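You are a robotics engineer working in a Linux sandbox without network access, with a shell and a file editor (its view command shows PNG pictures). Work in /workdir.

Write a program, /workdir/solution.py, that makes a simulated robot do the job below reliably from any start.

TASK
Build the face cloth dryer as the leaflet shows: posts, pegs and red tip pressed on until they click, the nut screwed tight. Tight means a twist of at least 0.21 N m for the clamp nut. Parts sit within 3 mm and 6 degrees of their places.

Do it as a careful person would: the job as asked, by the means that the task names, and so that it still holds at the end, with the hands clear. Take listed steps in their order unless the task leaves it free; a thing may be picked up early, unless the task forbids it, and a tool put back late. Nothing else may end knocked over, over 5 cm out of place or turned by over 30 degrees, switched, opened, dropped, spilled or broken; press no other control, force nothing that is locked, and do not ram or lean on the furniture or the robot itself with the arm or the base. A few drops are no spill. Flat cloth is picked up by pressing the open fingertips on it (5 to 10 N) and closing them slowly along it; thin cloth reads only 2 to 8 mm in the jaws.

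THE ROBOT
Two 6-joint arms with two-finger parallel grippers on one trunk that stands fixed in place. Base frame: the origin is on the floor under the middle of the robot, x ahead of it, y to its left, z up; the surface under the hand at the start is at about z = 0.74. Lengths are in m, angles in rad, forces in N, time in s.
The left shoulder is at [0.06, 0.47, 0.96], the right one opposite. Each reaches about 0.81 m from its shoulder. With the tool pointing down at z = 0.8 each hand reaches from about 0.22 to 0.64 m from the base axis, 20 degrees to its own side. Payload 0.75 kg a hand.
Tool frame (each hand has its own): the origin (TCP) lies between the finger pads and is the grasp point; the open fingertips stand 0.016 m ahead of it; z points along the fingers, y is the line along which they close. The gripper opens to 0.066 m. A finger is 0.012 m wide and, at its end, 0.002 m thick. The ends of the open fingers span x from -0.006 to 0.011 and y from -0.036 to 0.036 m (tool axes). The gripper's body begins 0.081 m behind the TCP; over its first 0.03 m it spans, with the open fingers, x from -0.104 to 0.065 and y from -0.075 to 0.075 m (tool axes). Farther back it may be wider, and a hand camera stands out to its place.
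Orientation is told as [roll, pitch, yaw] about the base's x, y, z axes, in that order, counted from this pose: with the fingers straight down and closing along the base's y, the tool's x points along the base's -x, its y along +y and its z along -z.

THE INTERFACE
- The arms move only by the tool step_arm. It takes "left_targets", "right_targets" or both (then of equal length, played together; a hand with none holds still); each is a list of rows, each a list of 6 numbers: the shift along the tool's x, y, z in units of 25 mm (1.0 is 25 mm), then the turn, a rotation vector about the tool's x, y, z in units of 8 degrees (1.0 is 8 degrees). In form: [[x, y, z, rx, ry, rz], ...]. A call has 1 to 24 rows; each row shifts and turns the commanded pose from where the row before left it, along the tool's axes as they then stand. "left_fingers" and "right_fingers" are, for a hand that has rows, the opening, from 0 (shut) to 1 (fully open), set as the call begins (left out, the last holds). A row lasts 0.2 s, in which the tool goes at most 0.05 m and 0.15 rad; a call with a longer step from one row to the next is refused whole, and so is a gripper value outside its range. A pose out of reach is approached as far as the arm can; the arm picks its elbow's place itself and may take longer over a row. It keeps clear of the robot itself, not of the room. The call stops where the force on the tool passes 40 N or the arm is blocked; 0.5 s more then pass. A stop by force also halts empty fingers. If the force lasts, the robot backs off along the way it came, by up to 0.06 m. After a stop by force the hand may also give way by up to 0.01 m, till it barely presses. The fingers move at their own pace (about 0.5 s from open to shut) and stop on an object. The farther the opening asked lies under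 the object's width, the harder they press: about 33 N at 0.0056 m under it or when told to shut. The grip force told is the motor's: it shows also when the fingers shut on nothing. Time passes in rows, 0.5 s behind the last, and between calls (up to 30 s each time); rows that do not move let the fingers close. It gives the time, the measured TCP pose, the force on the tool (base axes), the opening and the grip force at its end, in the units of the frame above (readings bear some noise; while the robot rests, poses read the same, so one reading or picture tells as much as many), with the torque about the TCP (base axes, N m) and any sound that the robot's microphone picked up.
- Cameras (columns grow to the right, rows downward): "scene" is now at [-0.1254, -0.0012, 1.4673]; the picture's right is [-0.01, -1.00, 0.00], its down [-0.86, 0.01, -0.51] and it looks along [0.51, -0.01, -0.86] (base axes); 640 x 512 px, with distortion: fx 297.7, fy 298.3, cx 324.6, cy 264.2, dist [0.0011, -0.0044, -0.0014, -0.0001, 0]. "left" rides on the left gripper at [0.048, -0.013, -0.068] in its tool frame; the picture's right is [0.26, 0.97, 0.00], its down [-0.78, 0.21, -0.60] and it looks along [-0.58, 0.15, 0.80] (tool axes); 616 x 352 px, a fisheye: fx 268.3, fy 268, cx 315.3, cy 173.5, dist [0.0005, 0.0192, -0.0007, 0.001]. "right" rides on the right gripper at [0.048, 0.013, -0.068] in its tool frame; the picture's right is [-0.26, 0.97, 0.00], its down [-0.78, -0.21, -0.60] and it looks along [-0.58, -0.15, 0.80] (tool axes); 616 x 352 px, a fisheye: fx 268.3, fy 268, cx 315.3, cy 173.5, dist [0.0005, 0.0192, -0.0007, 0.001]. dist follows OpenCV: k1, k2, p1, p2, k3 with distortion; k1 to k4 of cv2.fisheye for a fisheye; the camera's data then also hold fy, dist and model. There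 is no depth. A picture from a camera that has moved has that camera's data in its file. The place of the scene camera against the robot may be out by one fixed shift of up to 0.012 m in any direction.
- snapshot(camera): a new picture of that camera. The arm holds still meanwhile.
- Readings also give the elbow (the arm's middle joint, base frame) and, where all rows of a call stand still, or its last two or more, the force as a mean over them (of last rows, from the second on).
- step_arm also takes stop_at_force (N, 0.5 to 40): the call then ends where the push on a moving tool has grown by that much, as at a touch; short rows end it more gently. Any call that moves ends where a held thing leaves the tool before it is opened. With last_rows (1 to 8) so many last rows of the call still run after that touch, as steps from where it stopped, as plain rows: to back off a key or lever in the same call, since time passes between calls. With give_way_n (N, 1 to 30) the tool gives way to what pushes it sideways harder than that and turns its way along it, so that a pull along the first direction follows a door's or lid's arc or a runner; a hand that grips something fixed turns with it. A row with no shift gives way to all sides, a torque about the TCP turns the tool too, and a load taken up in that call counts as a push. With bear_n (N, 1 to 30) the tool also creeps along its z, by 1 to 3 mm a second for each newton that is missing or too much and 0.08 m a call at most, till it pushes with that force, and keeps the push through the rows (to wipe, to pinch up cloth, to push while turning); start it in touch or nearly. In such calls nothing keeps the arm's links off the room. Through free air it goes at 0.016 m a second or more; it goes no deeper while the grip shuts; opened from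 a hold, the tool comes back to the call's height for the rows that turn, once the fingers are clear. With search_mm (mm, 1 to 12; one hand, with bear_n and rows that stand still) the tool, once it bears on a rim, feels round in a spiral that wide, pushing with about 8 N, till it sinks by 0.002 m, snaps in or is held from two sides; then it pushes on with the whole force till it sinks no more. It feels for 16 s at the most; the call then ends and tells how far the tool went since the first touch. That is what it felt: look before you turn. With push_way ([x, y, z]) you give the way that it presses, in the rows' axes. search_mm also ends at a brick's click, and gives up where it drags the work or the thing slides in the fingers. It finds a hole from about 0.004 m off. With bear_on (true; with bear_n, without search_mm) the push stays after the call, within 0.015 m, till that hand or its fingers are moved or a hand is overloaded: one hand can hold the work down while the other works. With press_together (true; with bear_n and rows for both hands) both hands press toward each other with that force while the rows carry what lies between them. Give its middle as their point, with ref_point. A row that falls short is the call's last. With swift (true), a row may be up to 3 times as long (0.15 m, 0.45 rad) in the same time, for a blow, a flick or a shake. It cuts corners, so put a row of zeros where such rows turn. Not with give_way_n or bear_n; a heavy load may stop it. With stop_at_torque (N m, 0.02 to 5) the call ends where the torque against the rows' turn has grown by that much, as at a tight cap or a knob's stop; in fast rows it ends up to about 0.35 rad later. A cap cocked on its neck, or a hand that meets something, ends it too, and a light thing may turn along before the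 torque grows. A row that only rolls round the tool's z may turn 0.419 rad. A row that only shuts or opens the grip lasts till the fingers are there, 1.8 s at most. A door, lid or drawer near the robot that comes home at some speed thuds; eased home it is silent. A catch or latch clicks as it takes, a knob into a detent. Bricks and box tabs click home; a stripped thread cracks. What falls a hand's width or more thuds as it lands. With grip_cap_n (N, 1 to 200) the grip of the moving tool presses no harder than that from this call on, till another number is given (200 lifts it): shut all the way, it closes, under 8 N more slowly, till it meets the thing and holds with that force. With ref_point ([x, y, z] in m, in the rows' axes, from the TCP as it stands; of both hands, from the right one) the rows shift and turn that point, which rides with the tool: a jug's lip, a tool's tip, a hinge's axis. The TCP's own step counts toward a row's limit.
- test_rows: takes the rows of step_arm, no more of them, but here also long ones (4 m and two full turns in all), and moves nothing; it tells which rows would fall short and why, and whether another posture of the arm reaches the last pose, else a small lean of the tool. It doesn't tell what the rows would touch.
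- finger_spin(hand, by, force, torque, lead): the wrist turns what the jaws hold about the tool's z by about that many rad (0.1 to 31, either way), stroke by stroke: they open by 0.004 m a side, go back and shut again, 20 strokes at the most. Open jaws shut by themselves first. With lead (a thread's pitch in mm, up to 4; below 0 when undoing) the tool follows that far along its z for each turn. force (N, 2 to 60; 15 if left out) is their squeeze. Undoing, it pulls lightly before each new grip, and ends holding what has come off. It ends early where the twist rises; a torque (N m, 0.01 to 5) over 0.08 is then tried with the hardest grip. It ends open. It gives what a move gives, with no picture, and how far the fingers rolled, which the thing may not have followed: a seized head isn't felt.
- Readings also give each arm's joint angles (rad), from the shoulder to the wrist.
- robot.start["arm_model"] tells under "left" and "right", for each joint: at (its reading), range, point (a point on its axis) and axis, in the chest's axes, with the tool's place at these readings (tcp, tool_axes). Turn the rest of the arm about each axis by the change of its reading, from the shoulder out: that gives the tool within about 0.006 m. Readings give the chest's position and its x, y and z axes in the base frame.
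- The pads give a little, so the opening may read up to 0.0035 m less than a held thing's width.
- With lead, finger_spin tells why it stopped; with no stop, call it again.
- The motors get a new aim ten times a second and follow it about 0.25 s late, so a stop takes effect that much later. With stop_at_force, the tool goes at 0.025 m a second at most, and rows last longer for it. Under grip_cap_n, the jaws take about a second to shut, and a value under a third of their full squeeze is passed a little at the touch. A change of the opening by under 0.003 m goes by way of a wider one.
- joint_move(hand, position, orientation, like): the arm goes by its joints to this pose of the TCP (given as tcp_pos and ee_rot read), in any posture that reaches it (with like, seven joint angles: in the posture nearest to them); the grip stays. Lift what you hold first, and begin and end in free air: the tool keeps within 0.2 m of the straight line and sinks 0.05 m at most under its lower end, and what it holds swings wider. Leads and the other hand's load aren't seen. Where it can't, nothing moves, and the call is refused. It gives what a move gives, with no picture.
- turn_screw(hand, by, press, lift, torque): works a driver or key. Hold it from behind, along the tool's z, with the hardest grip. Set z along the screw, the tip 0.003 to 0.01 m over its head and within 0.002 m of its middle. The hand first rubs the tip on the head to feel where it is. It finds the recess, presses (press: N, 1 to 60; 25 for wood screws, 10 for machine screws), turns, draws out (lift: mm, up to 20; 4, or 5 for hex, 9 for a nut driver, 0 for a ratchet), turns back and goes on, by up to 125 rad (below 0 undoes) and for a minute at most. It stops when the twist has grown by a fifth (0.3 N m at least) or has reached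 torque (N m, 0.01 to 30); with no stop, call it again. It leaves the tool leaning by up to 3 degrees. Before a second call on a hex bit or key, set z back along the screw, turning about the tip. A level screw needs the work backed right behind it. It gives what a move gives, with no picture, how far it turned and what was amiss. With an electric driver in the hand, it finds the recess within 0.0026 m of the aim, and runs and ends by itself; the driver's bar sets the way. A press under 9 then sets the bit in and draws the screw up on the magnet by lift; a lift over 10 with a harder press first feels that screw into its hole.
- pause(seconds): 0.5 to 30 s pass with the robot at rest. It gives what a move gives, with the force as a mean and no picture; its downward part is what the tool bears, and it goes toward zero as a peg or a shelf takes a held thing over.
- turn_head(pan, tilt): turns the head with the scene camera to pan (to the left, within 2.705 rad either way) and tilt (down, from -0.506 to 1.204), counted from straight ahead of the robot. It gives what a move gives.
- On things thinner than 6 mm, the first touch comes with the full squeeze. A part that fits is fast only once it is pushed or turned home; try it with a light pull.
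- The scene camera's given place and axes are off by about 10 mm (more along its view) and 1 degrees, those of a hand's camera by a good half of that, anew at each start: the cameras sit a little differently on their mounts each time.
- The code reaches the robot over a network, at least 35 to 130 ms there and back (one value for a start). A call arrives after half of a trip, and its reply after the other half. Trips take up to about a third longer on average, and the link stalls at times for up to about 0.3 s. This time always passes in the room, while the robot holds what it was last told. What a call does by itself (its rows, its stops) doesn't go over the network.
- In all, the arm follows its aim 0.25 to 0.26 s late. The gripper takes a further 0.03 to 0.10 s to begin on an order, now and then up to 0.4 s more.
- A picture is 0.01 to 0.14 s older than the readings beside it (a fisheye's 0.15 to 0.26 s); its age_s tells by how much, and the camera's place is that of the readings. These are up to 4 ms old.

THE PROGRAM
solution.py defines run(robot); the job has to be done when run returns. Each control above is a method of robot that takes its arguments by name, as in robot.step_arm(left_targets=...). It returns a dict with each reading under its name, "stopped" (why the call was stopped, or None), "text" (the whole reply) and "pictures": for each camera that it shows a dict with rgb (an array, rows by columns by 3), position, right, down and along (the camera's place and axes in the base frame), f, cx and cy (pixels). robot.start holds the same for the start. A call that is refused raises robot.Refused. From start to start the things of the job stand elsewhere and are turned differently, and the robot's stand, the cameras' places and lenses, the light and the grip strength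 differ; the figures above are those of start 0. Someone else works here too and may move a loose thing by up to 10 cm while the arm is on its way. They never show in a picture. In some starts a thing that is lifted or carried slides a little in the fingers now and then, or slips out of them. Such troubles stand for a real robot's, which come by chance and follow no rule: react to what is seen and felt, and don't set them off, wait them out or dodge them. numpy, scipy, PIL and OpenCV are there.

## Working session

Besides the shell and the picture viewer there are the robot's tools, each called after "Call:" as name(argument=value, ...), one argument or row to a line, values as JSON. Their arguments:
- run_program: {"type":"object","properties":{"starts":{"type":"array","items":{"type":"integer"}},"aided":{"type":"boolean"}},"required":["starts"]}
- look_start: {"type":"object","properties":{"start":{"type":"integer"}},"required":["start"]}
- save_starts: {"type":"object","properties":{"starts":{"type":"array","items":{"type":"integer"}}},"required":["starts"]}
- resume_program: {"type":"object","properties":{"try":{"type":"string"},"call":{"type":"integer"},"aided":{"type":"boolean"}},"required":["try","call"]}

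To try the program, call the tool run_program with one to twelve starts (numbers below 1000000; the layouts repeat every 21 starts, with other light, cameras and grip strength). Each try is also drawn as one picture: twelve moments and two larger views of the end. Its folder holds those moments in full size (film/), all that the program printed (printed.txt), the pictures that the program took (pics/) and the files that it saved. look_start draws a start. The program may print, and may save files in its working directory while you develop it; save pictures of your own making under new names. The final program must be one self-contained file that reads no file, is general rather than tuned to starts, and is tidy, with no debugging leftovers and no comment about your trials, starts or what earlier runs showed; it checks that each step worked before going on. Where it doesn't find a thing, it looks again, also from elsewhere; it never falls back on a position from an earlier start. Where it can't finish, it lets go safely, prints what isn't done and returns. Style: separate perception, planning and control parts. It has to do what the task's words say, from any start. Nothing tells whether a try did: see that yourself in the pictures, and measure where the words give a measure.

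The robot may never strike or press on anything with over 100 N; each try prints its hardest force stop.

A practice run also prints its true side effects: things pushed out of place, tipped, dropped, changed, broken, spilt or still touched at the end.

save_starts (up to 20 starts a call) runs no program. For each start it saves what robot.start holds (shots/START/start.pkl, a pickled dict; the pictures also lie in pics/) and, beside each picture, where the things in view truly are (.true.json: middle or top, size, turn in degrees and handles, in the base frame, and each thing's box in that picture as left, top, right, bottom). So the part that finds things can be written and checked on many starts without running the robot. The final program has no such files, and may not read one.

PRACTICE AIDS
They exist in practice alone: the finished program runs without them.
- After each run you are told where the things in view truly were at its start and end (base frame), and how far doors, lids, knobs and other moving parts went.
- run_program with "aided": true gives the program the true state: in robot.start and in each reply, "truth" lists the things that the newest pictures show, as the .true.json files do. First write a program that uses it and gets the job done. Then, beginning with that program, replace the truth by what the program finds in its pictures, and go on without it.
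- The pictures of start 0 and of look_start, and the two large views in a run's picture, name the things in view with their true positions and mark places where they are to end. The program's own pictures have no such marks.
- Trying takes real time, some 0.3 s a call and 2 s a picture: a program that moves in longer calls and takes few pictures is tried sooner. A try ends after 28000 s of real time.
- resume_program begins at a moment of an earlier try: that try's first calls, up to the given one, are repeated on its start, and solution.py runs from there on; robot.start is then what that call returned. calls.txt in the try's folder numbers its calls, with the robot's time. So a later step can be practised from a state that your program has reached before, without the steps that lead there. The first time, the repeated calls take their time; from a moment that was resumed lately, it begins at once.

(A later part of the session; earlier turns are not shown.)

View /workdir/v/a.png

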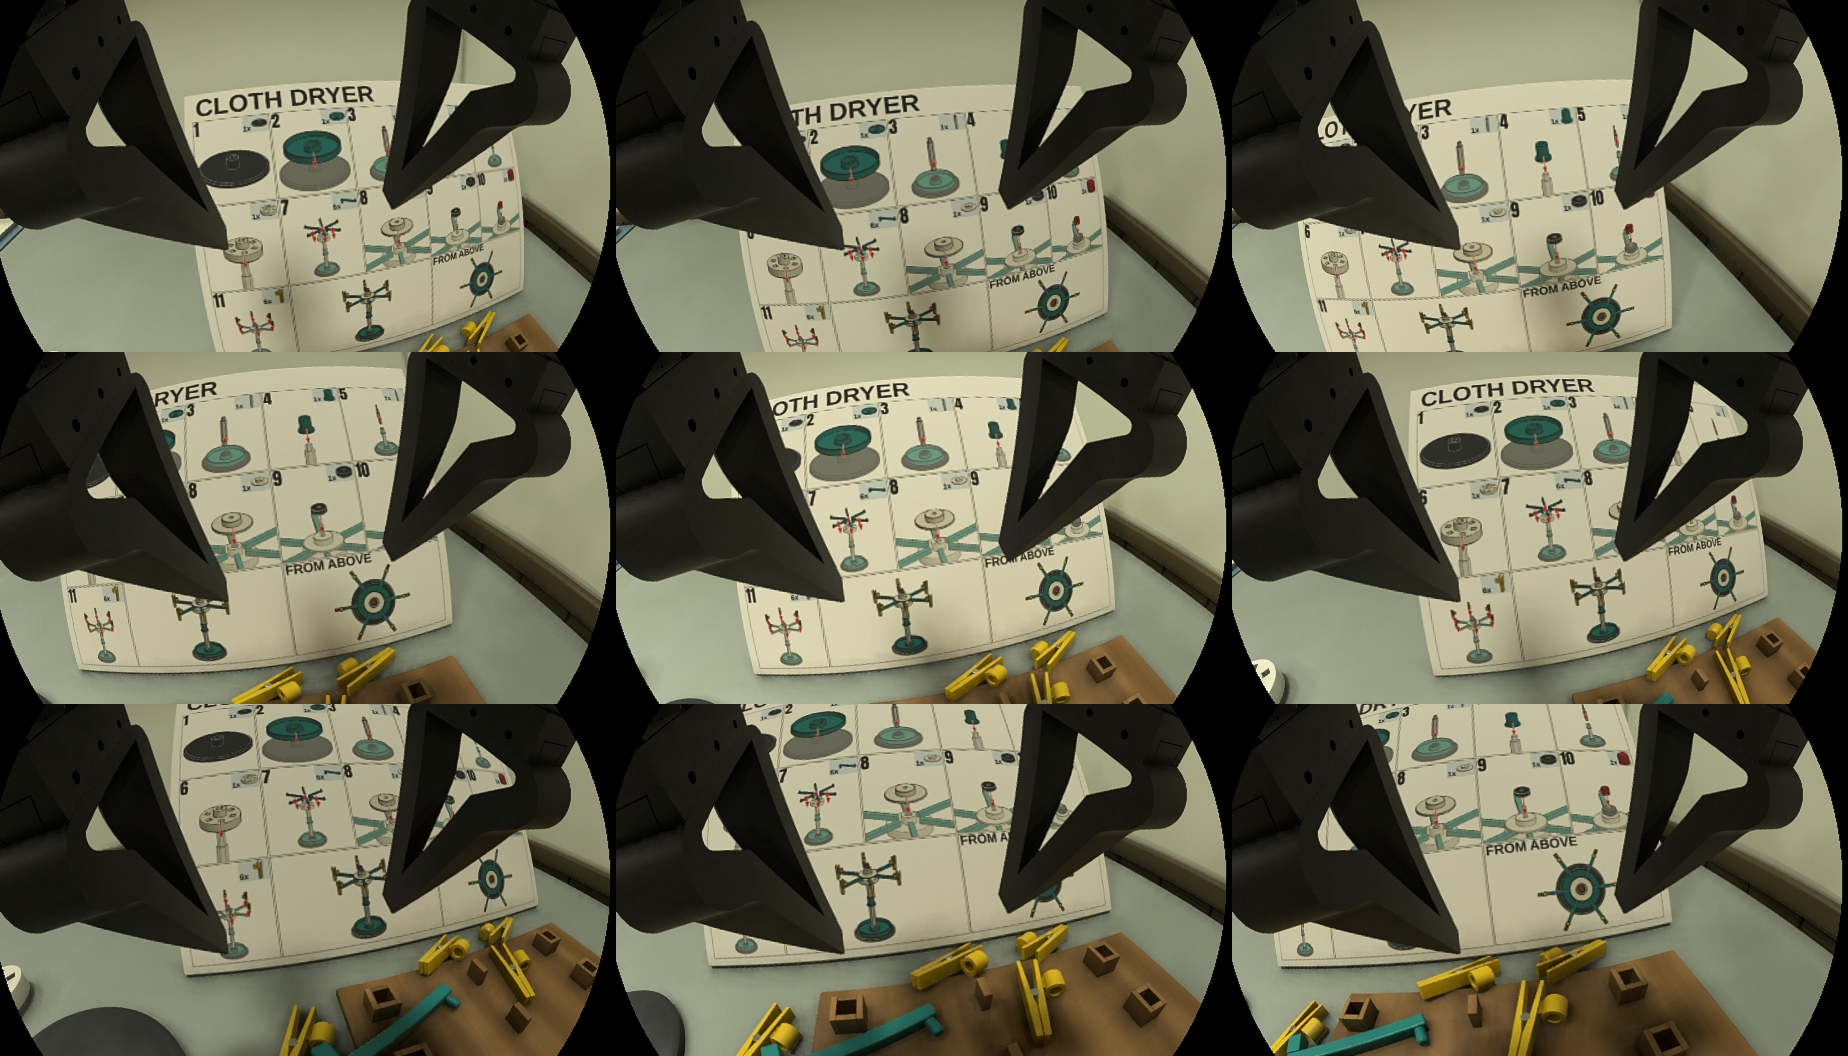

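```bash
cd /workdir; python3 -c "
import cv2, numpy as np, glob
fs=sorted(glob.glob('runs/003_start0/pics/0*_right.png'))[1:]
t=[cv2.rotate(cv2.imread(f),cv2.ROTATE_180) for f in fs]
def c(i,x0,y0,x1,y1): return cv2.resize(t[i][y0:y1,x0:x1],None,fx=4,fy=4,interpolation=cv2.INTER_LANCZOS4)
cv2.imwrite('v/a.png',np.vstack([np.hstack([c(1,170,110,400,240),c(3,180,30,410,160)]),np.hstack([c(7,170,40,400,170),c(7,170,130,400,260)])]))
"
```

```text
(no output)
```

View /workdir/v/a.png

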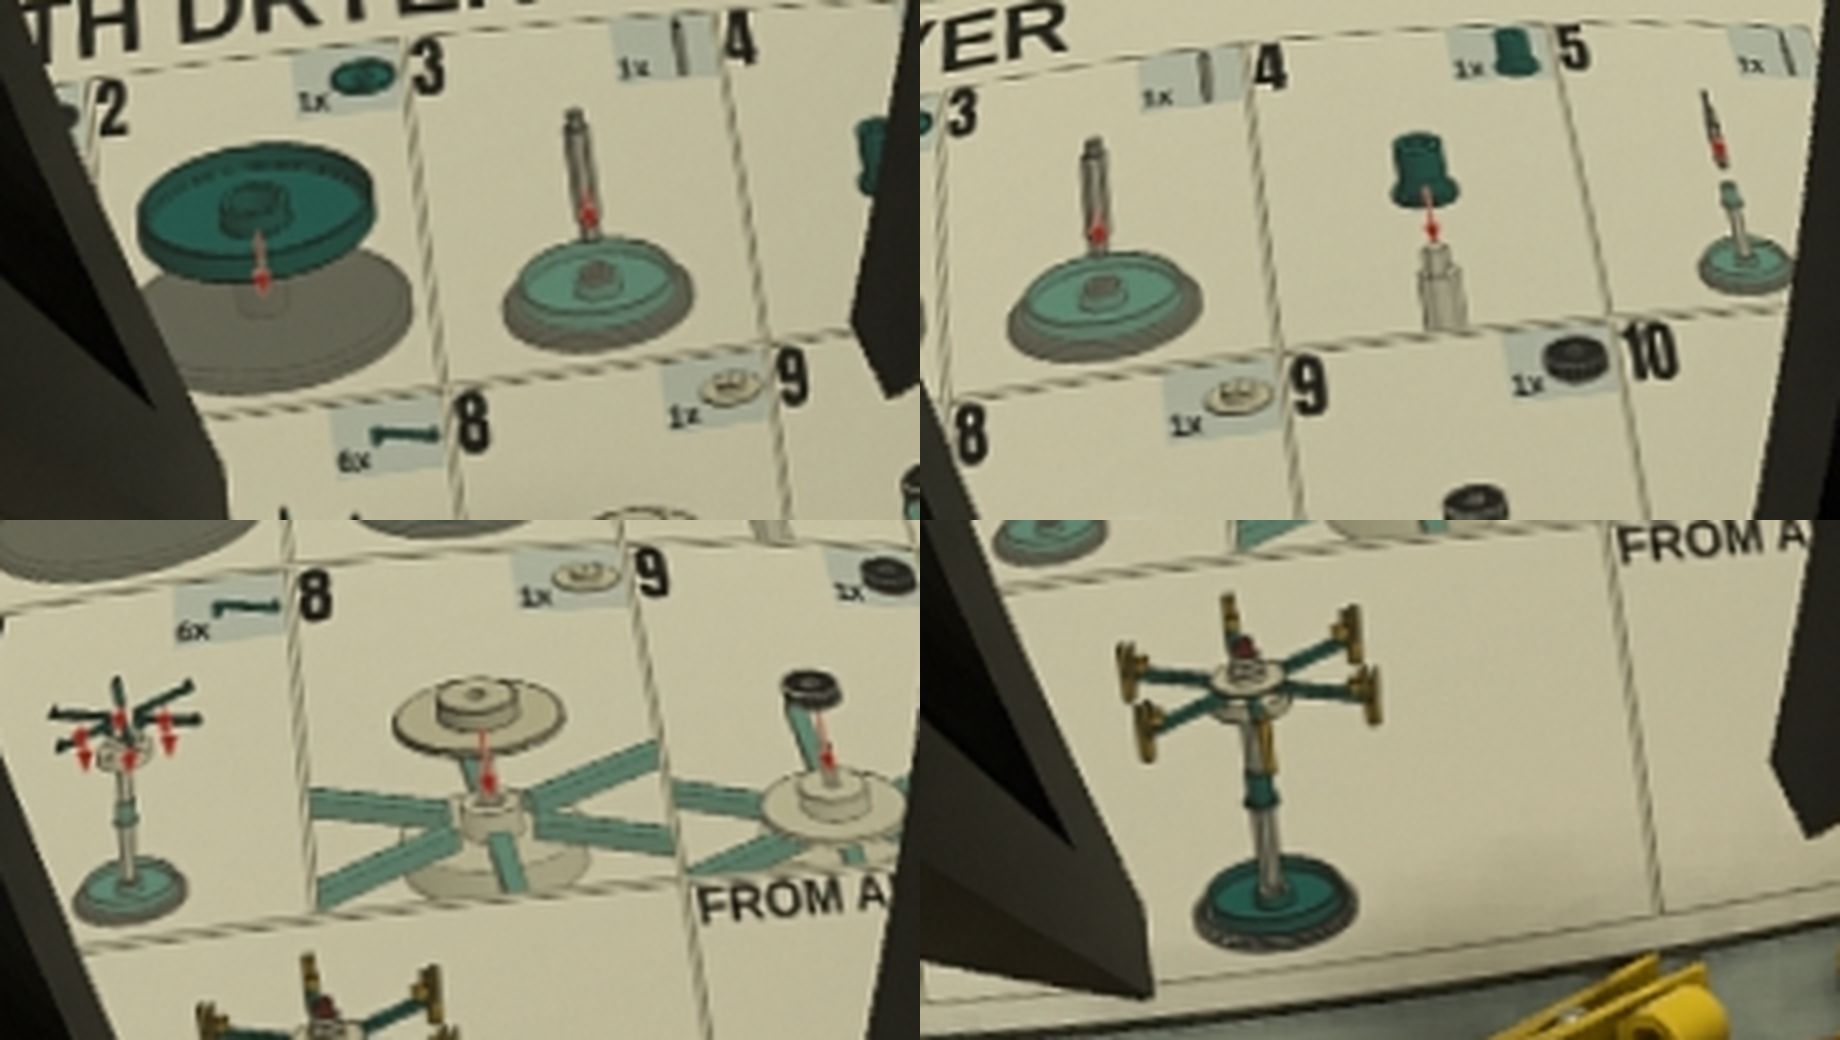

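```bash
cd /workdir; mkdir -p dev; cat > dev/lib0.py <<'EOF'
import numpy as np, os, sys, time, json, pickle
from scipy.spatial.transform import Rotation as Rot
np.set_printoptions(precision=4,suppress=True,linewidth=200)
R0=np.diag([-1.,1,-1])
def pose(r,h):
    return np.array(r[h+'_tcp_pos']), Rot.from_euler('xyz',r[h+'_ee_rot']).as_matrix()@R0
def rpy(a): return Rot.from_euler('xyz',a).as_matrix()@R0
def rows_to(p,R,p1,R1,n=None,step=0.04,ang=0.13):
    rv=Rot.from_matrix(R.T@R1).as_rotvec()
    if n is None: n=max(1,int(np.ceil(max(np.linalg.norm(p1-p)/step,np.linalg.norm(rv)/ang))))
    rows=[];Rc=R
    for i in range(n):
        d=Rc.T@(p1-p)/n
        rows.append([float(x) for x in list(d/0.025)+list(np.degrees(rv/n)/8)])
        Rc=Rc@Rot.from_rotvec(rv/n).as_matrix()
    return rows
class Log:
    def __init__(s,robot):
        s._r=robot; s.start=robot.start; s.Refused=robot.Refused; s.last=robot.start
        s._f=open('log.pkl','wb'); pickle.dump(('start',{},robot.start),s._f); s._f.flush()
    def __getattr__(s,n):
        f=getattr(s._r,n)
        def g(**k):
            r=f(**k)
            if 'left_tcp_pos' in r: s.last=r
            pickle.dump((n,k,r),s._f); s._f.flush()
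            return r
        return g
def load(d):
    f=open(d+'/log.pkl','rb'); out=[]
    while True:
        try: out.append(pickle.load(f))
        except EOFError: return out
def extra(r):
    return [l for l in r['text'].split('\n') if not l.startswith(('left_','right_','chest','head','time','left joints','right joints'))]
EOF
cat > solution.py <<'EOF'
import sys; sys.path.insert(0,'/workdir/dev')
from lib0 import *
def run(robot):
    robot=Log(robot)
    def go(h,p,R,still=0,**k):
        p=np.array(p,float)
        rows=rows_to(*pose(robot.last,h),p,R)+[[0]*6]*still
        for i in range(0,len(rows),24):
            r=robot.step_arm(**{h+'_targets':rows[i:i+24]},**k)
        q,Q=pose(r,h)
        print(h,len(rows),'err',np.round((q-p)*1000,1),np.round(np.degrees(Rot.from_matrix(Q@R.T).as_rotvec()),2),r['stopped'],r['time'],r[h+'_force'],extra(r))
        return r
    r=go('left',[0.3,0.3,1.05],rpy([0,0,0]))
    r=go('right',[0.695,-0.2,1.0],rpy([0,-0.6,0]))
    print(r['text'])
    r=robot.snapshot(camera='right'); print(r.keys())
    r=go('right',[0.45,-0.2,0.9],rpy([0,0,0]))
    r=go('right',[0.45,-0.2,0.9],rpy([0,0,0]))
    r=go('right',[0.45,-0.2,0.9],rpy([0,0,0]))
    h='right'
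    def st(rows,**k):
        p0,Q0=pose(robot.last,h)
        r=robot.step_arm(right_targets=rows,**k); p,Q=pose(r,h)
        print(np.array(rows).sum(0)*[25,25,25,8,8,8],'->',np.round(Q0.T@(p-p0)*1000,1),np.round(np.degrees(Rot.from_matrix(Q0.T@Q).as_rotvec()),2),p,r['time'],r[h+'_force'],extra(r))
    for i in range(3): st([[0]*6])
    for ax in range(3):
        for d in [1]*6+[-1]*6+[3,3,-3,-3,10,-10]:
            v=[0]*6; v[ax]=d/25; st([v])
    for ax in range(3,6):
        for d in [.5]*4+[-.5]*4:
            v=[0]*6; v[ax]=d/8; st([v])
    r=robot.test_rows(right_targets=[[-12,0,0,0,0,0]]); print(r)
EOF
```

```text
(no output)
```

Call:
run_program(
  starts=[0],
)

```text
start 0: the program ran to its end; ended at 77 s after 88 calls; force stops 0; side effects: none; picture: runs/004_start0/film.png
truly, at the start (base frame, m): dryer foot middle [0.587, -0.046, 0.758], turned -85.0 degrees; drip dish middle [0.577, 0.288, 0.757], turned 2.0 degrees; arm hub middle [0.663, 0.113, 0.766], turned 81.0 degrees; dryer arm middle [0.403, -0.279, 0.753], turned -86.0 degrees; dryer arm middle [0.343, -0.253, 0.745], turned 91.0 degrees; dryer arm middle [0.451, -0.291, 0.753], turned 148.0 degrees; dryer arm middle [0.319, -0.477, 0.742], turned -56.0 degrees; dryer arm middle [0.621, -0.257, 0.753], turned -68.0 degrees; dryer arm middle [0.404, -0.095, 0.745], turned -131.0 degrees; hub cover middle [0.467, 0.147, 0.756], turned 58.0 degrees; short post middle [0.468, 0.335, 0.814], turned -90.0 degrees; post coupler middle [0.416, 0.026, 0.759], turned -106.0 degrees; threaded post middle [0.468, 0.275, 0.829], turned -90.0 degrees; hanging peg middle [0.628, -0.379, 0.755], turned 73.0 degrees; hanging peg middle [0.558, -0.197, 0.747], turned 14.0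 degrees; hanging peg middle [0.625, -0.2, 0.747], turned 67.0 degrees
truly, at the end (base frame, m): dryer foot middle [0.587, -0.046, 0.758], turned -85.0 degrees; drip dish middle [0.577, 0.288, 0.757], turned 2.0 degrees; arm hub middle [0.663, 0.113, 0.766], turned 81.0 degrees; dryer arm middle [0.403, -0.279, 0.753], turned -86.0 degrees; dryer arm middle [0.343, -0.253, 0.745], turned 91.0 degrees; dryer arm middle [0.451, -0.291, 0.753], turned 148.0 degrees; dryer arm middle [0.319, -0.477, 0.742], turned -56.0 degrees; dryer arm middle [0.621, -0.257, 0.753], turned -68.0 degrees; dryer arm middle [0.404, -0.095, 0.745], turned -131.0 degrees; hub cover middle [0.467, 0.147, 0.756], turned 58.0 degrees; short post middle [0.468, 0.335, 0.814], turned -90.0 degrees; post coupler middle [0.416, 0.026, 0.759], turned -106.0 degrees; threaded post middle [0.468, 0.275, 0.829], turned -90.0 degrees; hanging peg middle [0.628, -0.379, 0.755], turned 73.0 degrees; hanging peg middle [0.558, -0.197, 0.747], turned 14.0 degrees; hanging peg middle [0.625, -0.2, 0.747], turned 67.0 degrees
1.8 [3.9, 3.8, 1.8] []
[ 0.   0.   0.  -0.5  0.   0. ] -> [-0.7 -1.9  1.3] [-0.28  0.29  0.4 ] [ 0.4518 -0.1969  0.9087] 62.7 [5.3, 4.9, 1.6] []
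[ 0.   0.   0.  -0.5  0.   0. ] -> [0.6 0.3 2.2] [-0.4   0.12 -0.23] [ 0.4512 -0.1966  0.9065] 63.6 [7.3, 6.4, 0.9] []
[0.  0.  0.  0.  0.5 0. ] -> [ 2.1 -0.7  0.6] [-0.12  0.69 -0.11] [ 0.4491 -0.1973  0.9059] 64.4 [-2.7, -1.1, -1.7] []
[0.  0.  0.  0.  0.5 0. ] -> [-0.2 -0.4 -0.2] [-0.06  0.12 -0.06] [ 0.4493 -0.1977  0.9061] 65.3 [-2.6, -1.8, -2.0] []
[0.  0.  0.  0.  0.5 0. ] -> [ 1.3 -0.3 -1. ] [-0.11  0.57 -0.11] [ 0.448  -0.198   0.9071] 66.1 [-6.6, -5.0, -2.2] []
[0.  0.  0.  0.  0.5 0. ] -> [-0.9  0.7 -2.8] [0.17 0.17 0.23] [ 0.4489 -0.1973  0.9099] 67.0 [-9.7, -6.2, -1.9] []
[ 0.   0.   0.   0.  -0.5  0. ] -> [ 0.1  0.4 -0.3] [-0.17  0.   -0.11] [ 0.4488 -0.1969  0.9102] 67.8 [-2.4, -0.4, 1.3] []
[ 0.   0.   0.   0.  -0.5  0. ] -> [-2.3  0.2  0.1] [-0.   -0.58  0.34] [ 0.4511 -0.1967  0.9101] 68.6 [3.8, 1.7, 1.5] []
[ 0.   0.   0.   0.  -0.5  0. ] -> [-0.9 -0.8  2.1] [ 0.11 -0.4   0.17] [ 0.452  -0.1975  0.908 ] 69.5 [7.0, 4.9, 2.7] []
[ 0.   0.   0.   0.  -0.5  0. ] -> [ 0.5 -0.2  3.1] [ 0.   -0.12  0.06] [ 0.4515 -0.1977  0.9049] 70.3 [7.0, 5.4, -0.6] []
[0.  0.  0.  0.  0.  0.5] -> [-0.   0.  -0.1] [0. 0. 0.] [ 0.4515 -0.1977  0.905 ] 71.2 [5.8, 3.5, -0.7] []
[0.  0.  0.  0.  0.  0.5] -> [ 0.6  0.6 -0.3] [ 0.29 -0.18  0.51] [ 0.4509 -0.1971  0.9053] 72.0 [4.6, 2.8, -0.2] []
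[0.  0.  0.  0.  0.  0.5] -> [-0.3  0.2  0.3] [-0.11 -0.23  0.4 ] [ 0.4512 -0.1969  0.905 ] 72.9 [10.7, 6.5, 1.1] []
[0.  0.  0.  0.  0.  0.5] -> [ 0.3 -0.  -0. ] [0.   0.11 0.29] [ 0.4509 -0.1969  0.905 ] 73.7 [7.4, 4.4, -1.5] []
[ 0.   0.   0.   0.   0.  -0.5] -> [ 0.1 -0.1 -0. ] [0. 0. 0.] [ 0.4508 -0.197   0.905 ] 74.5 [6.8, 4.4, -1.0] []
[ 0.   0.   0.   0.   0.  -0.5] -> [ 0.3 -0.1  1.1] [-0.    0.   -0.29] [ 0.4505 -0.1971  0.9039] 75.4 [9.3, 6.2, -0.4] []
[ 0.   0.   0.   0.   0.  -0.5] -> [0. 0. 0.] [-0.    0.   -0.29] [ 0.4505 -0.1971  0.9039] 76.2 [8.2, 5.2, -0.1] []
[ 0.   0.   0.   0.   0.  -0.5] -> [ 0.2 -0.1  0.1] [-0.01  0.01 -0.92] [ 0.4503 -0.1972  0.9038] 77.1 [9.8, 7.8, 0.1] []
{'stopped': None, 'text': 'right hand would fall short: row 1 (row 1: the arm is stretched; short by 0.168 m and 0.0 rad; no clear posture reaches the last pose from here)', 'right hand would fall short': 'row 1 (row 1: the arm is stretched; short by 0.168 m and 0.0 rad; no clear posture reaches the last pose from here)', 'pictures': {}}
```

```bash
cd /workdir; cat $(ls -d runs/*|tail -1)/printed.txt | cut -c1-600
```

```text
left 7 err [1.1 2.7 0.1] [-0.12  0.52  0.17] None 2.0 [6.4, -3.7, 2.3] []
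right 9 err [-35.7  -1.2  -0.5] [ 0.2   4.3  -0.11] None 4.5 [-7.4, -4.1, -1.2] ['right hand out of reach, approached as far as the arm can: row 9 (row 9: the arm is stretched; short by 0.034 m and 0.052 rad)']
time: 4.5
left_tcp_pos: [0.3006, 0.303, 1.0499]
left_ee_rot: [-0.004, 0.007, 0.0]
left_force: [5.3, -4.8, 2.9]
left_wrist_torque: [0.2, 0.08, 0.01]
left_opening: 0.0661
left_grasp_force: 0.1
left_joint angles: [0.602, -0.215, 0.0, 1.84, 0.007, 1.522, 0.6]
left_elbow: [0.0543, 0.4731, 1.2675]
right_tcp_pos: [0.6593, -0.2012, 0.9995]
right_ee_rot: [0.004, -0.525, -0.004]
right_force: [-7.4, -4.1, -1.2]
right_wrist_torque: [0.18, -0.1, 0.08]
right_opening: 0.0661
right_grasp_force: 0.1
right_joint angles: [0.494, 0.981, 0.0, 0.269, -0.241, 1.426, 0.473]
right_elbow: [0.309, -0.3354, 1.0774]
right hand out of reach, approached as far as the arm can: row 9 (row 9: the arm is stretched; short by 0.034 m and 0.052 rad)
right joints allow a turn about the tool's z of: [2.443, -3.491]
chest position: [0.0001, -0.0001, 0.96]
chest axes: [[1.0, 0.0, 0.0], [0.0, 1.0, 0.0], [0.0, 0.0, 1.0]]
head pan, tilt: [-0.014, 1.031]
dict_keys(['stopped', 'text', 'taken', 'pictures'])
right 6 err [ 3.8 -1.6 -9.4] [-0.63 -0.29  0.17] None 6.7 [11.9, 7.7, -0.1] []
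right 1 err [-1.1 -1.7 -1.6] [-0.23  0.29 -0.11] None 7.5 [7.0, 5.8, -1.9] []
right 1 err [-1.2 -1.3 -1.1] [-0.11  0.29 -0.11] None 8.4 [1.1, -0.4, -5.0] []
[0 0 0 0 0 0] -> [-0.2  0.1 -0.4] [ 0.   -0.11  0.  ] [ 0.449  -0.2012  0.8993] 9.2 [0.3, 0.6, -5.0] []
[0 0 0 0 0 0] -> [-0.1  0.1 -0.3] [-0.11  0.06 -0.  ] [ 0.4491 -0.2011  0.8996] 10.1 [1.6, 0.2, -5.6] []
[0 0 0 0 0 0] -> [ 0.1  0.1 -0.3] [-0.   -0.11 -0.  ] [ 0.449  -0.201   0.8999] 10.9 [1.3, 0.8, -4.3] []
[1. 0. 0. 0. 0. 0.] -> [ 0.4  0.8 -0.3] [0. 0. 0.] [ 0.4486 -0.2002  0.9002] 11.7 [3.5, 1.6, -3.7] []
[1. 0. 0. 0. 0. 0.] -> [ 0.   0.1 -0.3] [0. 0. 0.] [ 0.4486 -0.2001  0.9005] 12.6 [4.9, 3.2, -3.7] []
[1. 0. 0. 0. 0. 0.] -> [ 0.2  0.5 -0.1] [-0.11  0.    0.  ] [ 0.4484 -0.1996  0.9006] 13.4 [8.8, 5.3, -2.4] []
[1. 0. 0. 0. 0. 0.] -> [ 0.9  0.9 -0.4] [-0.06 -0.23 -0.  ] [ 0.4475 -0.1987  0.901 ] 14.2 [12.1, 8.6, -0.9] []
[1. 0. 0. 0. 0. 0.] -> [ 1.2  0.5 -0. ] [ 0.06  0.   -0.  ] [ 0.4463 -0.1982  0.901 ] 15.1 [11.3, 9.1, -1.7] []
[1. 0. 0. 0. 0. 0.] -> [ 0.4  0.  -0.7] [-0.06 -0.    0.  ] [ 0.4459 -0.1982  0.9017] 15.9 [11.3, 7.8, -2.2] []
[-1.  0.  0.  0.  0.  0.] -> [ 0.1  0.  -0.1] [-0.   -0.06 -0.  ] [ 0.4458 -0.1982  0.9018] 16.8 [11.2, 7.5, -1.9] []
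[-1.  0.  0.  0.  0.  0.] -> [-0.   0.  -0.1] [0. 0. 0.] [ 0.4458 -0.1982  0.9019] 17.6 [3.9, 2.0, -3.3] []
[-1.  0.  0.  0.  0.  0.] -> [-0.   0.  -0.2] [0. 0. 0.] [ 0.4458 -0.1982  0.9021] 18.5 [-0.4, -0.7, -3.3] []
[-1.  0.  0.  0.  0.  0.] -> [-0.   0.2 -0.7] [0. 0. 0.] [ 0.4458 -0.198   0.9028] 19.3 [-2.8, -3.2, -3.2] []
[-1.  0.  0.  0.  0.  0.] -> [-0.3  0.2 -0.4] [-0.11 -0.   -0.  ] [ 0.4461 -0.1978  0.9032] 20.2 [-4.0, -2.1, -3.7] []
[-1.  0.  0.  0.  0.  0.] -> [-1.2  0.8 -2. ] [-0.12 -0.23 -0.12] [ 0.4473 -0.197   0.9052] 21.0 [-5.8, -2.8, -2.7] []
[3. 0. 0. 0. 0. 0.] -> [-0.1  0.  -0.3] [0. 0. 0.] [ 0.4474 -0.197   0.9055] 22.1 [1.3, 1.5, -1.9] []
[3. 0. 0. 0. 0. 0.] -> [ 1.1 -0.7  1.3] [0.12 0.23 0.12] [ 0.4463 -0.1977  0.9042] 22.9 [10.9, 6.7, -0.7] []
[-3.  0.  0.  0.  0.  0.] -> [ 0.2 -0.1  0.3] [0.11 0.   0.  ] [ 0.4461 -0.1978  0.9039] 23.8 [0.4, 1.4, -3.0] []
[-3.  0.  0.  0.  0.  0.] -> [-2.7 -0.1 -2.7] [-0.23 -0.34 -0.  ] [ 0.4488 -0.1979  0.9066] 24.6 [-5.6, -4.9, -3.0] []
[10.  0.  0.  0.  0.  0.] -> [ 6.4 -1.3  5.4] [ 0.29  0.4  -0.06] [ 0.4424 -0.1991  0.9011] 25.5 [11.4, 8.1, -1.0] []
[-10.   0.   0.   0.   0.   0.] -> [-6.3  0.8 -8.4] [-0.46 -0.69  0.05] [ 0.4487 -0.1983  0.9095] 26.3 [-7.9, -5.6, -1.8] []
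[0. 1. 0. 0. 0. 0.] -> [-0.9  0.3 -0.9] [-0.11 -0.06 -0.  ] [ 0.4496 -0.198   0.9104] 27.2 [-8.8, -6.7, -1.0] []
[0. 1. 0. 0. 0. 0.] -> [0.  0.1 0.2] [0. 0. 0.] [ 0.4496 -0.1979  0.9102] 28.0 [-8.3, -6.1, -2.1] []
[0. 1. 0. 0. 0. 0.] -> [-0.1  0.1 -0.1] [0. 0. 0.] [ 0.4497 -0.1978  0.9103] 28.9 [-8.6, -7.3, -1.3] []
[0. 1. 0. 0. 0. 0.] -> [ 0.1  1.2 -0.7] [0. 0. 0.] [ 0.4496 -0.1966  0.911 ] 29.7 [-9.7, -6.9, -1.8] []
[0. 1. 0. 0. 0. 0.] -> [-0.3  1.1  0.6] [0. 0. 0.] [ 0.4499 -0.1955  0.9104] 30.5 [-8.8, -6.8, -1.3] []
[0. 1. 0. 0. 0. 0.] -> [-0.1  1.1 -0.9] [0. 0. 0.] [ 0.45   -0.1944  0.9113] 31.4 [-9.8, -7.1, -2.4] []
[ 0. -1.  0.  0.  0.  0.] -> [-0.1  0.1  0. ] [0. 0. 0.] [ 0.4501 -0.1943  0.9113] 32.2 [-6.7, -4.3, -0.4] []
[ 0. -1.  0.  0.  0.  0.] -> [-0.1  0.1  0. ] [0. 0. 0.] [ 0.4502 -0.1942  0.9113] 33.2 [-4.3, -1.9, 0.3] []
[ 0. -1.  0.  0.  0.  0.] -> [0. 0. 0.] [0. 0. 0.] [ 0.4502 -0.1942  0.9113] 34.0 [-1.6, -0.6, 0.3] []
[ 0. -1.  0.  0.  0.  0.] -> [0. 0. 0.] [0. 0. 0.] [ 0.4502 -0.1942  0.9113] 34.9 [-0.7, -0.7, 1.7] []
[ 0. -1.  0.  0.  0.  0.] -> [-0.3 -0.5  0.1] [-0.    0.   -0.11] [ 0.4505 -0.1947  0.9112] 35.7 [1.9, 1.7, 1.9] []
[ 0. -1.  0.  0.  0.  0.] -> [-0.7 -1.2  0.2] [ 0.   -0.    0.11] [ 0.4512 -0.1959  0.911 ] 36.6 [4.5, 3.2, 2.0] []
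[0. 3. 0. 0. 0. 0.] -> [ 0.  -0.   0.1] [0. 0. 0.] [ 0.4512 -0.1959  0.9109] 37.4 [-2.6, -1.4, 0.7] []
[0. 3. 0. 0. 0. 0.] -> [0.8 2.3 0.3] [0. 0. 0.] [ 0.4504 -0.1936  0.9106] 38.2 [-9.2, -6.6, -1.7] []
[ 0. -3.  0.  0.  0.  0.] -> [-0.4 -0.1  0.1] [-0.    0.   -0.11] [ 0.4508 -0.1937  0.9105] 39.1 [-4.5, -3.4, 1.0] []
[ 0. -3.  0.  0.  0.  0.] -> [-0.8 -1.2 -0.1] [0. 0. 0.] [ 0.4516 -0.1949  0.9106] 39.9 [4.3, 3.3, 2.8] []
[ 0. 10.  0.  0.  0.  0.] -> [1.1 5.  0.1] [-0.11 -0.06 -0.  ] [ 0.4505 -0.1899  0.9105] 40.8 [-9.2, -7.2, -0.8] []
[  0. -10.   0.   0.   0.   0.] -> [ 0.3 -7.6  6.5] [0.46 0.63 0.12] [ 0.4503 -0.1974  0.9039] 41.6 [9.1, 6.8, -0.4] []
[0. 0. 1. 0. 0. 0.] -> [-0.4  0.2  0.3] [-0.06 -0.11 -0.  ] [ 0.4507 -0.1972  0.9036] 42.4 [9.3, 6.3, 0.3] []
[0. 0. 1. 0. 0. 0.] -> [-0.2  0.4  0. ] [-0.11 -0.11 -0.  ] [ 0.4509 -0.1968  0.9036] 43.3 [6.4, 4.7, 1.8] []
[0. 0. 1. 0. 0. 0.] -> [ 0.1 -0.1  0.4] [0. 0. 0.] [ 0.4508 -0.1969  0.9032] 44.1 [2.8, 2.5, 0.0] []
[0. 0. 1. 0. 0. 0.] -> [-0.3  0.2  0. ] [-0.   -0.06 -0.  ] [ 0.4511 -0.1967  0.9032] 45.0 [5.1, 4.3, 1.1] []
[0. 0. 1. 0. 0. 0.] -> [-0.3 -0.1  0.4] [-0.06 -0.11 -0.  ] [ 0.4514 -0.1968  0.9028] 45.8 [7.6, 4.7, 0.5] []
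[0. 0. 1. 0. 0. 0.] -> [ 0.  -0.1  0.1] [0. 0. 0.] [ 0.4514 -0.1969  0.9027] 46.6 [5.6, 5.0, 1.1] []
[ 0.  0. -1.  0.  0.  0.] -> [ 0.1 -0.  -0. ] [0. 0. 0.] [ 0.4513 -0.1969  0.9027] 47.5 [7.3, 4.1, 1.6] []
[ 0.  0. -1.  0.  0.  0.] -> [ 0.1 -0.1  0.1] [0. 0. 0.] [ 0.4512 -0.197   0.9026] 48.3 [4.0, 4.0, 0.5] []
[ 0.  0. -1.  0.  0.  0.] -> [ 0.1 -0.  -0. ] [0. 0. 0.] [ 0.4511 -0.197   0.9026] 49.2 [7.1, 4.9, -0.8] []
[ 0.  0. -1.  0.  0.  0.] -> [ 0.8 -0.6 -0. ] [0.06 0.23 0.  ] [ 0.4503 -0.1976  0.9026] 50.0 [3.2, 1.6, -1.9] []
[ 0.  0. -1.  0.  0.  0.] -> [ 0.1  0.  -0.1] [0. 0. 0.] [ 0.4502 -0.1976  0.9027] 50.9 [2.6, 1.6, -2.6] []
[ 0.  0. -1.  0.  0.  0.] -> [ 0.5 -0.2 -0.2] [ 0.23  0.17 -0.06] [ 0.4497 -0.1978  0.9029] 51.7 [-2.1, -1.1, -3.4] []
[0. 0. 3. 0. 0. 0.] -> [-0.6  0.  -0.1] [-0.23 -0.23  0.06] [ 0.4503 -0.1978  0.903 ] 52.6 [5.0, 4.5, 0.5] []
[0. 0. 3. 0. 0. 0.] -> [-0.7  0.8  0.2] [-0.06 -0.17 -0.  ] [ 0.451  -0.197   0.9028] 53.4 [6.3, 4.3, 0.3] []
[ 0.  0. -3.  0.  0.  0.] -> [-0.  -0.1 -0. ] [0. 0. 0.] [ 0.451  -0.1971  0.9028] 54.3 [6.7, 4.7, -1.1] []
[ 0.  0. -3.  0.  0.  0.] -> [ 1.1 -0.9 -0.1] [0.17 0.29 0.  ] [ 0.4499 -0.198   0.9029] 55.1 [3.1, 1.4, -2.5] []
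[ 0.  0. 10.  0.  0.  0.] -> [-1.6  1.1  1.3] [-0.4  -0.57 -0.12] [ 0.4515 -0.1969  0.9016] 55.9 [4.9, 2.2, 2.5] []
[  0.   0. -10.   0.   0.   0.] -> [ 2.2 -2.1 -1.3] [0.52 0.8  0.01] [ 0.4493 -0.199   0.9028] 56.8 [-3.4, -2.5, -3.4] []
[0.  0.  0.  0.5 0.  0. ] -> [ 0.3  0.1 -0.6] [0.17 0.06 0.  ] [ 0.449  -0.1989  0.9034] 57.6 [-4.1, -3.0, -4.4] []
[0.  0.  0.  0.5 0.  0. ] -> [-1.2 -0.9 -2.5] [ 0.4  -0.17  0.23] [ 0.4502 -0.1998  0.9059] 58.5 [-2.7, -2.4, -1.5] []
[0.  0.  0.  0.5 0.  0. ] -> [ 0.2  0.5 -0.1] [ 0.34 -0.23  0.  ] [ 0.45   -0.1993  0.906 ] 59.3 [-2.3, -2.5, -1.6] []
[0.  0.  0.  0.5 0.  0. ] -> [ 0.3  1.  -3.7] [ 0.46 -0.06  0.06] [ 0.4497 -0.1983  0.9097] 60.1 [-9.1, -6.2, -1.4] []
[ 0.   0.   0.  -0.5  0.   0. ] -> [-0.5  0.5 -0.1] [-0.17 -0.11  0.  ] [ 0.4502 -0.1978  0.9098] 61.0 [-0.7, -1.0, 0.5] []
[ 0.   0.   0.  -0.5  0.   0. ] -> [-0.9  2.8 -0.2] [-0.75 -0.29 -0.57] [ 0.4511 -0.195   0.91  ] 61.8 [3.9, 3.8, 1.8] []
[ 0.   0.   0.  -0.5  0.   0. ] -> [-0.7 -1.9  1.3] [-0.28  0.29  0.4 ] [ 0.4518 -0.1969  0.9087] 62.7 [5.3, 4.9, 1.6] []
[ 0.   0.   0.  -0.5  0.   0. ] -> [0.6 0.3 2.2] [-0.4   0.12 -0.23] [ 0.4512 -0.1966  0.9065] 63.6 [7.3, 6.4, 0.9] []
[0.  0.  0.  0.  0.5 0. ] -> [ 2.1 -0.7  0.6] [-0.12  0.69 -0.11] [ 0.4491 -0.1973  0.9059] 64.4 [-2.7, -1.1, -1.7] []
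[0.  0.  0.  0.  0.5 0. ] -> [-0.2 -0.4 -0.2] [-0.06  0.12 -0.06] [ 0.4493 -0.1977  0.9061] 65.3 [-2.6, -1.8, -2.0] []
[0.  0.  0.  0.  0.5 0. ] -> [ 1.3 -0.3 -1. ] [-0.11  0.57 -0.11] [ 0.448  -0.198   0.9071] 66.1 [-6.6, -5.0, -2.2] []
[0.  0.  0.  0.  0.5 0. ] -> [-0.9  0.7 -2.8] [0.17 0.17 0.23] [ 0.4489 -0.1973  0.9099] 67.0 [-9.7, -6.2, -1.9] []
[ 0.   0.   0.   0.  -0.5  0. ] -> [ 0.1  0.4 -0.3] [-0.17  0.   -0.11] [ 0.4488 -0.1969  0.9102] 67.8 [-2.4, -0.4, 1.3] []
[ 0.   0.   0.   0.  -0.5  0. ] -> [-2.3  0.2  0.1] [-0.   -0.58  0.34] [ 0.4511 -0.1967  0.9101] 68.6 [3.8, 1.7, 1.5] []
[ 0.   0.   0.   0.  -0.5  0. ] -> [-0.9 -0.8  2.1] [ 0.11 -0.4   0.17] [ 0.452  -0.1975  0.908 ] 69.5 [7.0, 4.9, 2.7] []
[ 0.   0.   0.   0.  -0.5  0. ] -> [ 0.5 -0.2  3.1] [ 0.   -0.12  0.06] [ 0.4515 -0.1977  0.9049] 70.3 [7.0, 5.4, -0.6] []
[0.  0.  0.  0.  0.  0.5] -> [-0.   0.  -0.1] [0. 0. 0.] [ 0.4515 -0.1977  0.905 ] 71.2 [5.8, 3.5, -0.7] []
[0.  0.  0.  0.  0.  0.5] -> [ 0.6  0.6 -0.3] [ 0.29 -0.18  0.51] [ 0.4509 -0.1971  0.9053] 72.0 [4.6, 2.8, -0.2] []
[0.  0.  0.  0.  0.  0.5] -> [-0.3  0.2  0.3] [-0.11 -0.23  0.4 ] [ 0.4512 -0.1969  0.905 ] 72.9 [10.7, 6.5, 1.1] []
[0.  0.  0.  0.  0.  0.5] -> [ 0.3 -0.  -0. ] [0.   0.11 0.29] [ 0.4509 -0.1969  0.905 ] 73.7 [7.4, 4.4, -1.5] []
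[ 0.   0.   0.   0.   0.  -0.5] -> [ 0.1 -0.1 -0. ] [0. 0. 0.] [ 0.4508 -0.197   0.905 ] 74.5 [6.8, 4.4, -1.0] []
[ 0.   0.   0.   0.   0.  -0.5] -> [ 0.3 -0.1  1.1] [-0.    0.   -0.29] [ 0.4505 -0.1971  0.9039] 75.4 [9.3, 6.2, -0.4] []
[ 0.   0.   0.   0.   0.  -0.5] -> [0. 0. 0.] [-0.    0.   -0.29] [ 0.4505 -0.1971  0.9039] 76.2 [8.2, 5.2, -0.1] []
[ 0.   0.   0.   0.   0.  -0.5] -> [ 0.2 -0.1  0.1] [-0.01  0.01 -0.92] [ 0.4503 -0.1972  0.9038] 77.1 [9.8, 7.8, 0.1] []
{'stopped': None, 'text': 'right hand would fall short: row 1 (row 1: the arm is stretched; short by 0.168 m and 0.0 rad; no clear posture reaches the last pose from here)', 'right hand would fall short': 'row 1 (row 1: the arm is stretched; short by 0.168 m and 0.0 rad; no clear posture reaches the last pose from here)', 'pictures': {}}
```

```bash
cd /workdir; cat > dev/kin0.py <<'EOF'
import numpy as np
from lib0 import *
def rx(a): c,s=np.cos(a),np.sin(a); return np.array([[1,0,0],[0,c,-s],[0,s,c]])
def ry(a): c,s=np.cos(a),np.sin(a); return np.array([[c,0,s],[0,1,0],[-s,0,c]])
def rz(a): c,s=np.cos(a),np.sin(a); return np.array([[c,-s,0],[s,c,0],[0,0,1]])
SG={'left':-1.,'right':1.}
def joints(r,h): return np.array(r[h+'_joint angles'])[[0,1,3,4,5,6]]
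def chain(h,q):
    s=SG[h]
    S=np.array([0.06,-s*0.47,0.96])
    A=rz(s*q[0]); ax=[np.array([0,0,s])]; pt=[S]
    ax.append(A[:,1]); pt.append(S); A=A@ry(q[1]); E=S+A@[0.06,0,0.3]
    ax.append(A[:,1]); pt.append(E); A=A@ry(q[2]); W=E+A@[0,0,0.3]
    ax.append(s*A[:,2]); pt.append(W); A=A@rz(s*q[3])
    ax.append(A[:,1]); pt.append(W); A=A@ry(q[4])
    ax.append(s*A[:,2]); pt.append(W); A=A@rz(s*q[5])
    return W+A[:,2]*0.2,A,np.array(ax),np.array(pt)
def jac(h,q):
    p,A,ax,pt=chain(h,q); return np.vstack([np.cross(ax,p-pt).T,ax.T])
def ik(h,p,R,q):
    q=q.copy()
    for i in range(30):
        P,A,_,_=chain(h,q); e=np.r_[p-P,Rot.from_matrix(R@A.T).as_rotvec()]
        if np.abs(e).max()<1e-7: break
        J=jac(h,q); q+=J.T@np.linalg.solve(J@J.T+1e-6*np.eye(6),e)
    return q
EOF
cd dev; python3 -c "
from kin0 import *
L=load('../runs/004_start0')
for n,k,r in L[:7]:
    if 'left_tcp_pos' not in r: continue
    for h in ('left','right'):
        p,R=pose(r,h); P,A,_,_=chain(h,joints(r,h))
        print(h,(p-P)*1000,np.degrees(Rot.from_matrix(R@A.T).as_rotvec()))
# command tracking
h='right'
cp,cR=pose(L[0][2],h)
X=[];Y=[]
for i,(n,k,r) in enumerate(L):
    if n!='step_arm' or 'right_targets' not in k: continue
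    for row in k['right_targets']:
        cp=cp+cR@np.array(row[:3])*0.025; cR=cR@Rot.from_rotvec(np.radians(8)*np.array(row[3:])).as_matrix()
    if i==2: cp,cR=pose(r,h); continue
    q=joints(r,h); qc=ik(h,cp,cR,q); tau=jac(h,q).T@np.r_[r[h+'_force'],r[h+'_wrist_torque']]
    X.append(qc-q);Y.append(tau)
    if i<32: print(i,np.round((qc-q)*1000,1),np.round(tau,2))
X=np.array(X);Y=np.array(Y)
for j in range(6):
    a=np.polyfit(X[:,j],Y[:,j],1); print(j,a,np.std(Y[:,j]-np.polyval(a,X[:,j])),X[:,j].min(),X[:,j].max())
"
```

```text
left [-0.2843  0.1251  0.7207] [-0.1161 -0.0177  0.0538]
right [-0.5074  0.0909  0.3666] [-0.0167 -0.0111  0.06  ]
left [-0.3552  0.295   0.4299] [-0.027  -0.0614 -0.0768]
right [-0.292  -0.677  -0.0279] [-0.1186  0.0931 -0.0599]
left [-0.1764  0.1285  0.2516] [-0.0737 -0.0808  0.0952]
right [-0.1128 -0.3567  1.1924] [ 0.1356 -0.1256 -0.0813]
left [-0.2764  0.0285  0.1516] [-0.0736  0.0338  0.0952]
right [ 0.1528 -0.9479 -0.172 ] [-0.1743 -0.0019 -0.0293]
left [-0.2764  0.1285  0.1516] [-0.0736  0.0338  0.0952]
right [-0.0335 -0.5325  0.2911] [-0.1421 -0.0297 -0.0754]
left [-0.3764  0.1285  0.1516] [-0.0736  0.0338  0.0952]
right [-0.1335 -0.1325  0.7911] [-0.0275 -0.0298 -0.076 ]
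4 [  1.5 -19.7   0.4  10.   18.8   1.5] [-0.2  -0.75 -4.1  -0.19 -2.65  0.03]
5 [  3.7 -19.8  -6.8  10.5  19.1   2.7] [ 0.41  0.28 -2.25  0.09 -1.87 -0.04]
6 [  5.1 -19.6 -12.8  10.9  18.5   2.1] [-0.42  2.19  1.07 -0.2  -0.27 -0.03]
7 [  5.1 -19.6 -10.8  10.9  18.5   2.1] [ 0.19  2.2   1.1   0.04 -0.25 -0.04]
8 [  5.1 -17.6 -10.8  10.9  16.5   2.1] [-0.3   2.48  1.07 -0.17 -0.37 -0.05]
9 [  5.1 -17.6 -10.8  10.9  16.5   2.1] [-0.02  1.78  0.6  -0.04 -0.47 -0.02]
10 [  4.3 -20.4  -6.3  10.9  14.7   0.3] [-0.29  1.55 -0.06 -0.13 -0.73 -0.03]
11 [  5.5 -23.1   0.1  10.9  12.9   1.5] [-0.06  1.48 -0.63 -0.06 -1.1  -0.02]
12 [  5.7 -24.7   4.6  10.9  11.2   0.7] [-0.31  0.63 -2.28 -0.15 -1.95 -0.01]
13 [  2.9 -25.4   4.   10.9  15.4  -0.1] [ 0.03 -0.24 -3.97  0.02 -2.75  0.01]
14 [  2.2 -24.1   2.4  10.9  14.7  -0.9] [ 0.47  0.14 -3.66  0.16 -2.69 -0.03]
15 [  3.4 -25.8   6.8  10.9  13.   -0.7] [-0.06  0.24 -3.48 -0.05 -2.73 -0.  ]
16 [  2.2 -21.1   2.4  10.9  14.7  -1.9] [-0.15  0.11 -3.5  -0.04 -2.7   0.  ]
17 [  0.9 -18.4  -2.   10.9  16.4  -3.1] [-0.26  1.31 -0.36 -0.1  -0.86 -0.03]
18 [ -0.3 -15.7  -6.4  10.9  18.2  -4.3] [-0.16  1.44  1.   -0.11 -0.01 -0.  ]
19 [ -1.5 -13.1  -8.9  10.9  18.9  -5.5] [-0.47  1.57  1.96 -0.22  0.64 -0.  ]
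20 [ -2.7 -10.4 -13.3  10.9  20.7  -6.7] [0.25 1.79 2.18 0.13 0.69 0.03]
21 [ -3.9  -7.6 -10.8  10.9  18.5  -6.9] [0.46 1.4  2.42 0.23 1.04 0.04]
22 [ -0.3 -15.7   4.6  10.9  11.2  -3.3] [ 0.24  0.71 -0.11  0.07 -0.46 -0.01]
23 [  3.4 -23.8  12.8  10.9   8.   -0.7] [-0.36 -0.2  -3.41 -0.19 -2.37 -0.02]
24 [ -0.3 -13.7  -2.4  10.9  13.2  -4.3] [ 0.41  1.38  0.55  0.14 -0.19  0.02]
25 [-1.9 -5.6 -6.8 10.9 15.5 -2.9] [-0.38  1.6   2.83 -0.16  1.27 -0.  ]
26 [  5.4 -25.4   7.1  10.9  12.1   2.2] [-0.   -0.15 -3.73 -0.02 -2.59  0.01]
27 [  0.1   1.4 -10.8  10.9  16.5  -2.9] [-0.    1.16  3.17  0.01  1.75 -0.03]
28 [ 1.8  3.2 -9.  10.9 16.7 -1.2] [-0.24  0.81  3.3  -0.11  1.99  0.02]
29 [  3.5   5.1 -12.2  10.9  18.    0.6] [-0.15  1.37  3.48 -0.03  1.93  0.03]
30 [  5.2   7.  -13.4  10.9  19.3   2.3] [-0.48  1.06  3.54 -0.2   2.14 -0.02]
31 [  5.    4.9 -11.6  10.8  16.6   2.1] [-0.03  1.25  3.8  -0.    2.19 -0.01]
0 [-36.7978   0.0449] 0.2558628682767549 -0.003939821528257559 0.006092207155678264
1 [11.1466  0.4533] 0.9675412206621059 -0.025770931744051984 0.0070318569590295255
2 [-259.651    -0.6205] 1.4392567762412647 -0.01642423455392894 0.014190756451409214
3 [-8.0177  0.0692] 0.1108753950952864 0.0029331275950110376 0.012380630402622297
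4 [99.0536 -1.9108] 1.392869534585244 0.007783964018915235 0.025433155690913534
5 [-1.494  -0.0007] 0.02605999309972574 -0.006914851787210297 0.010811787564579012
```

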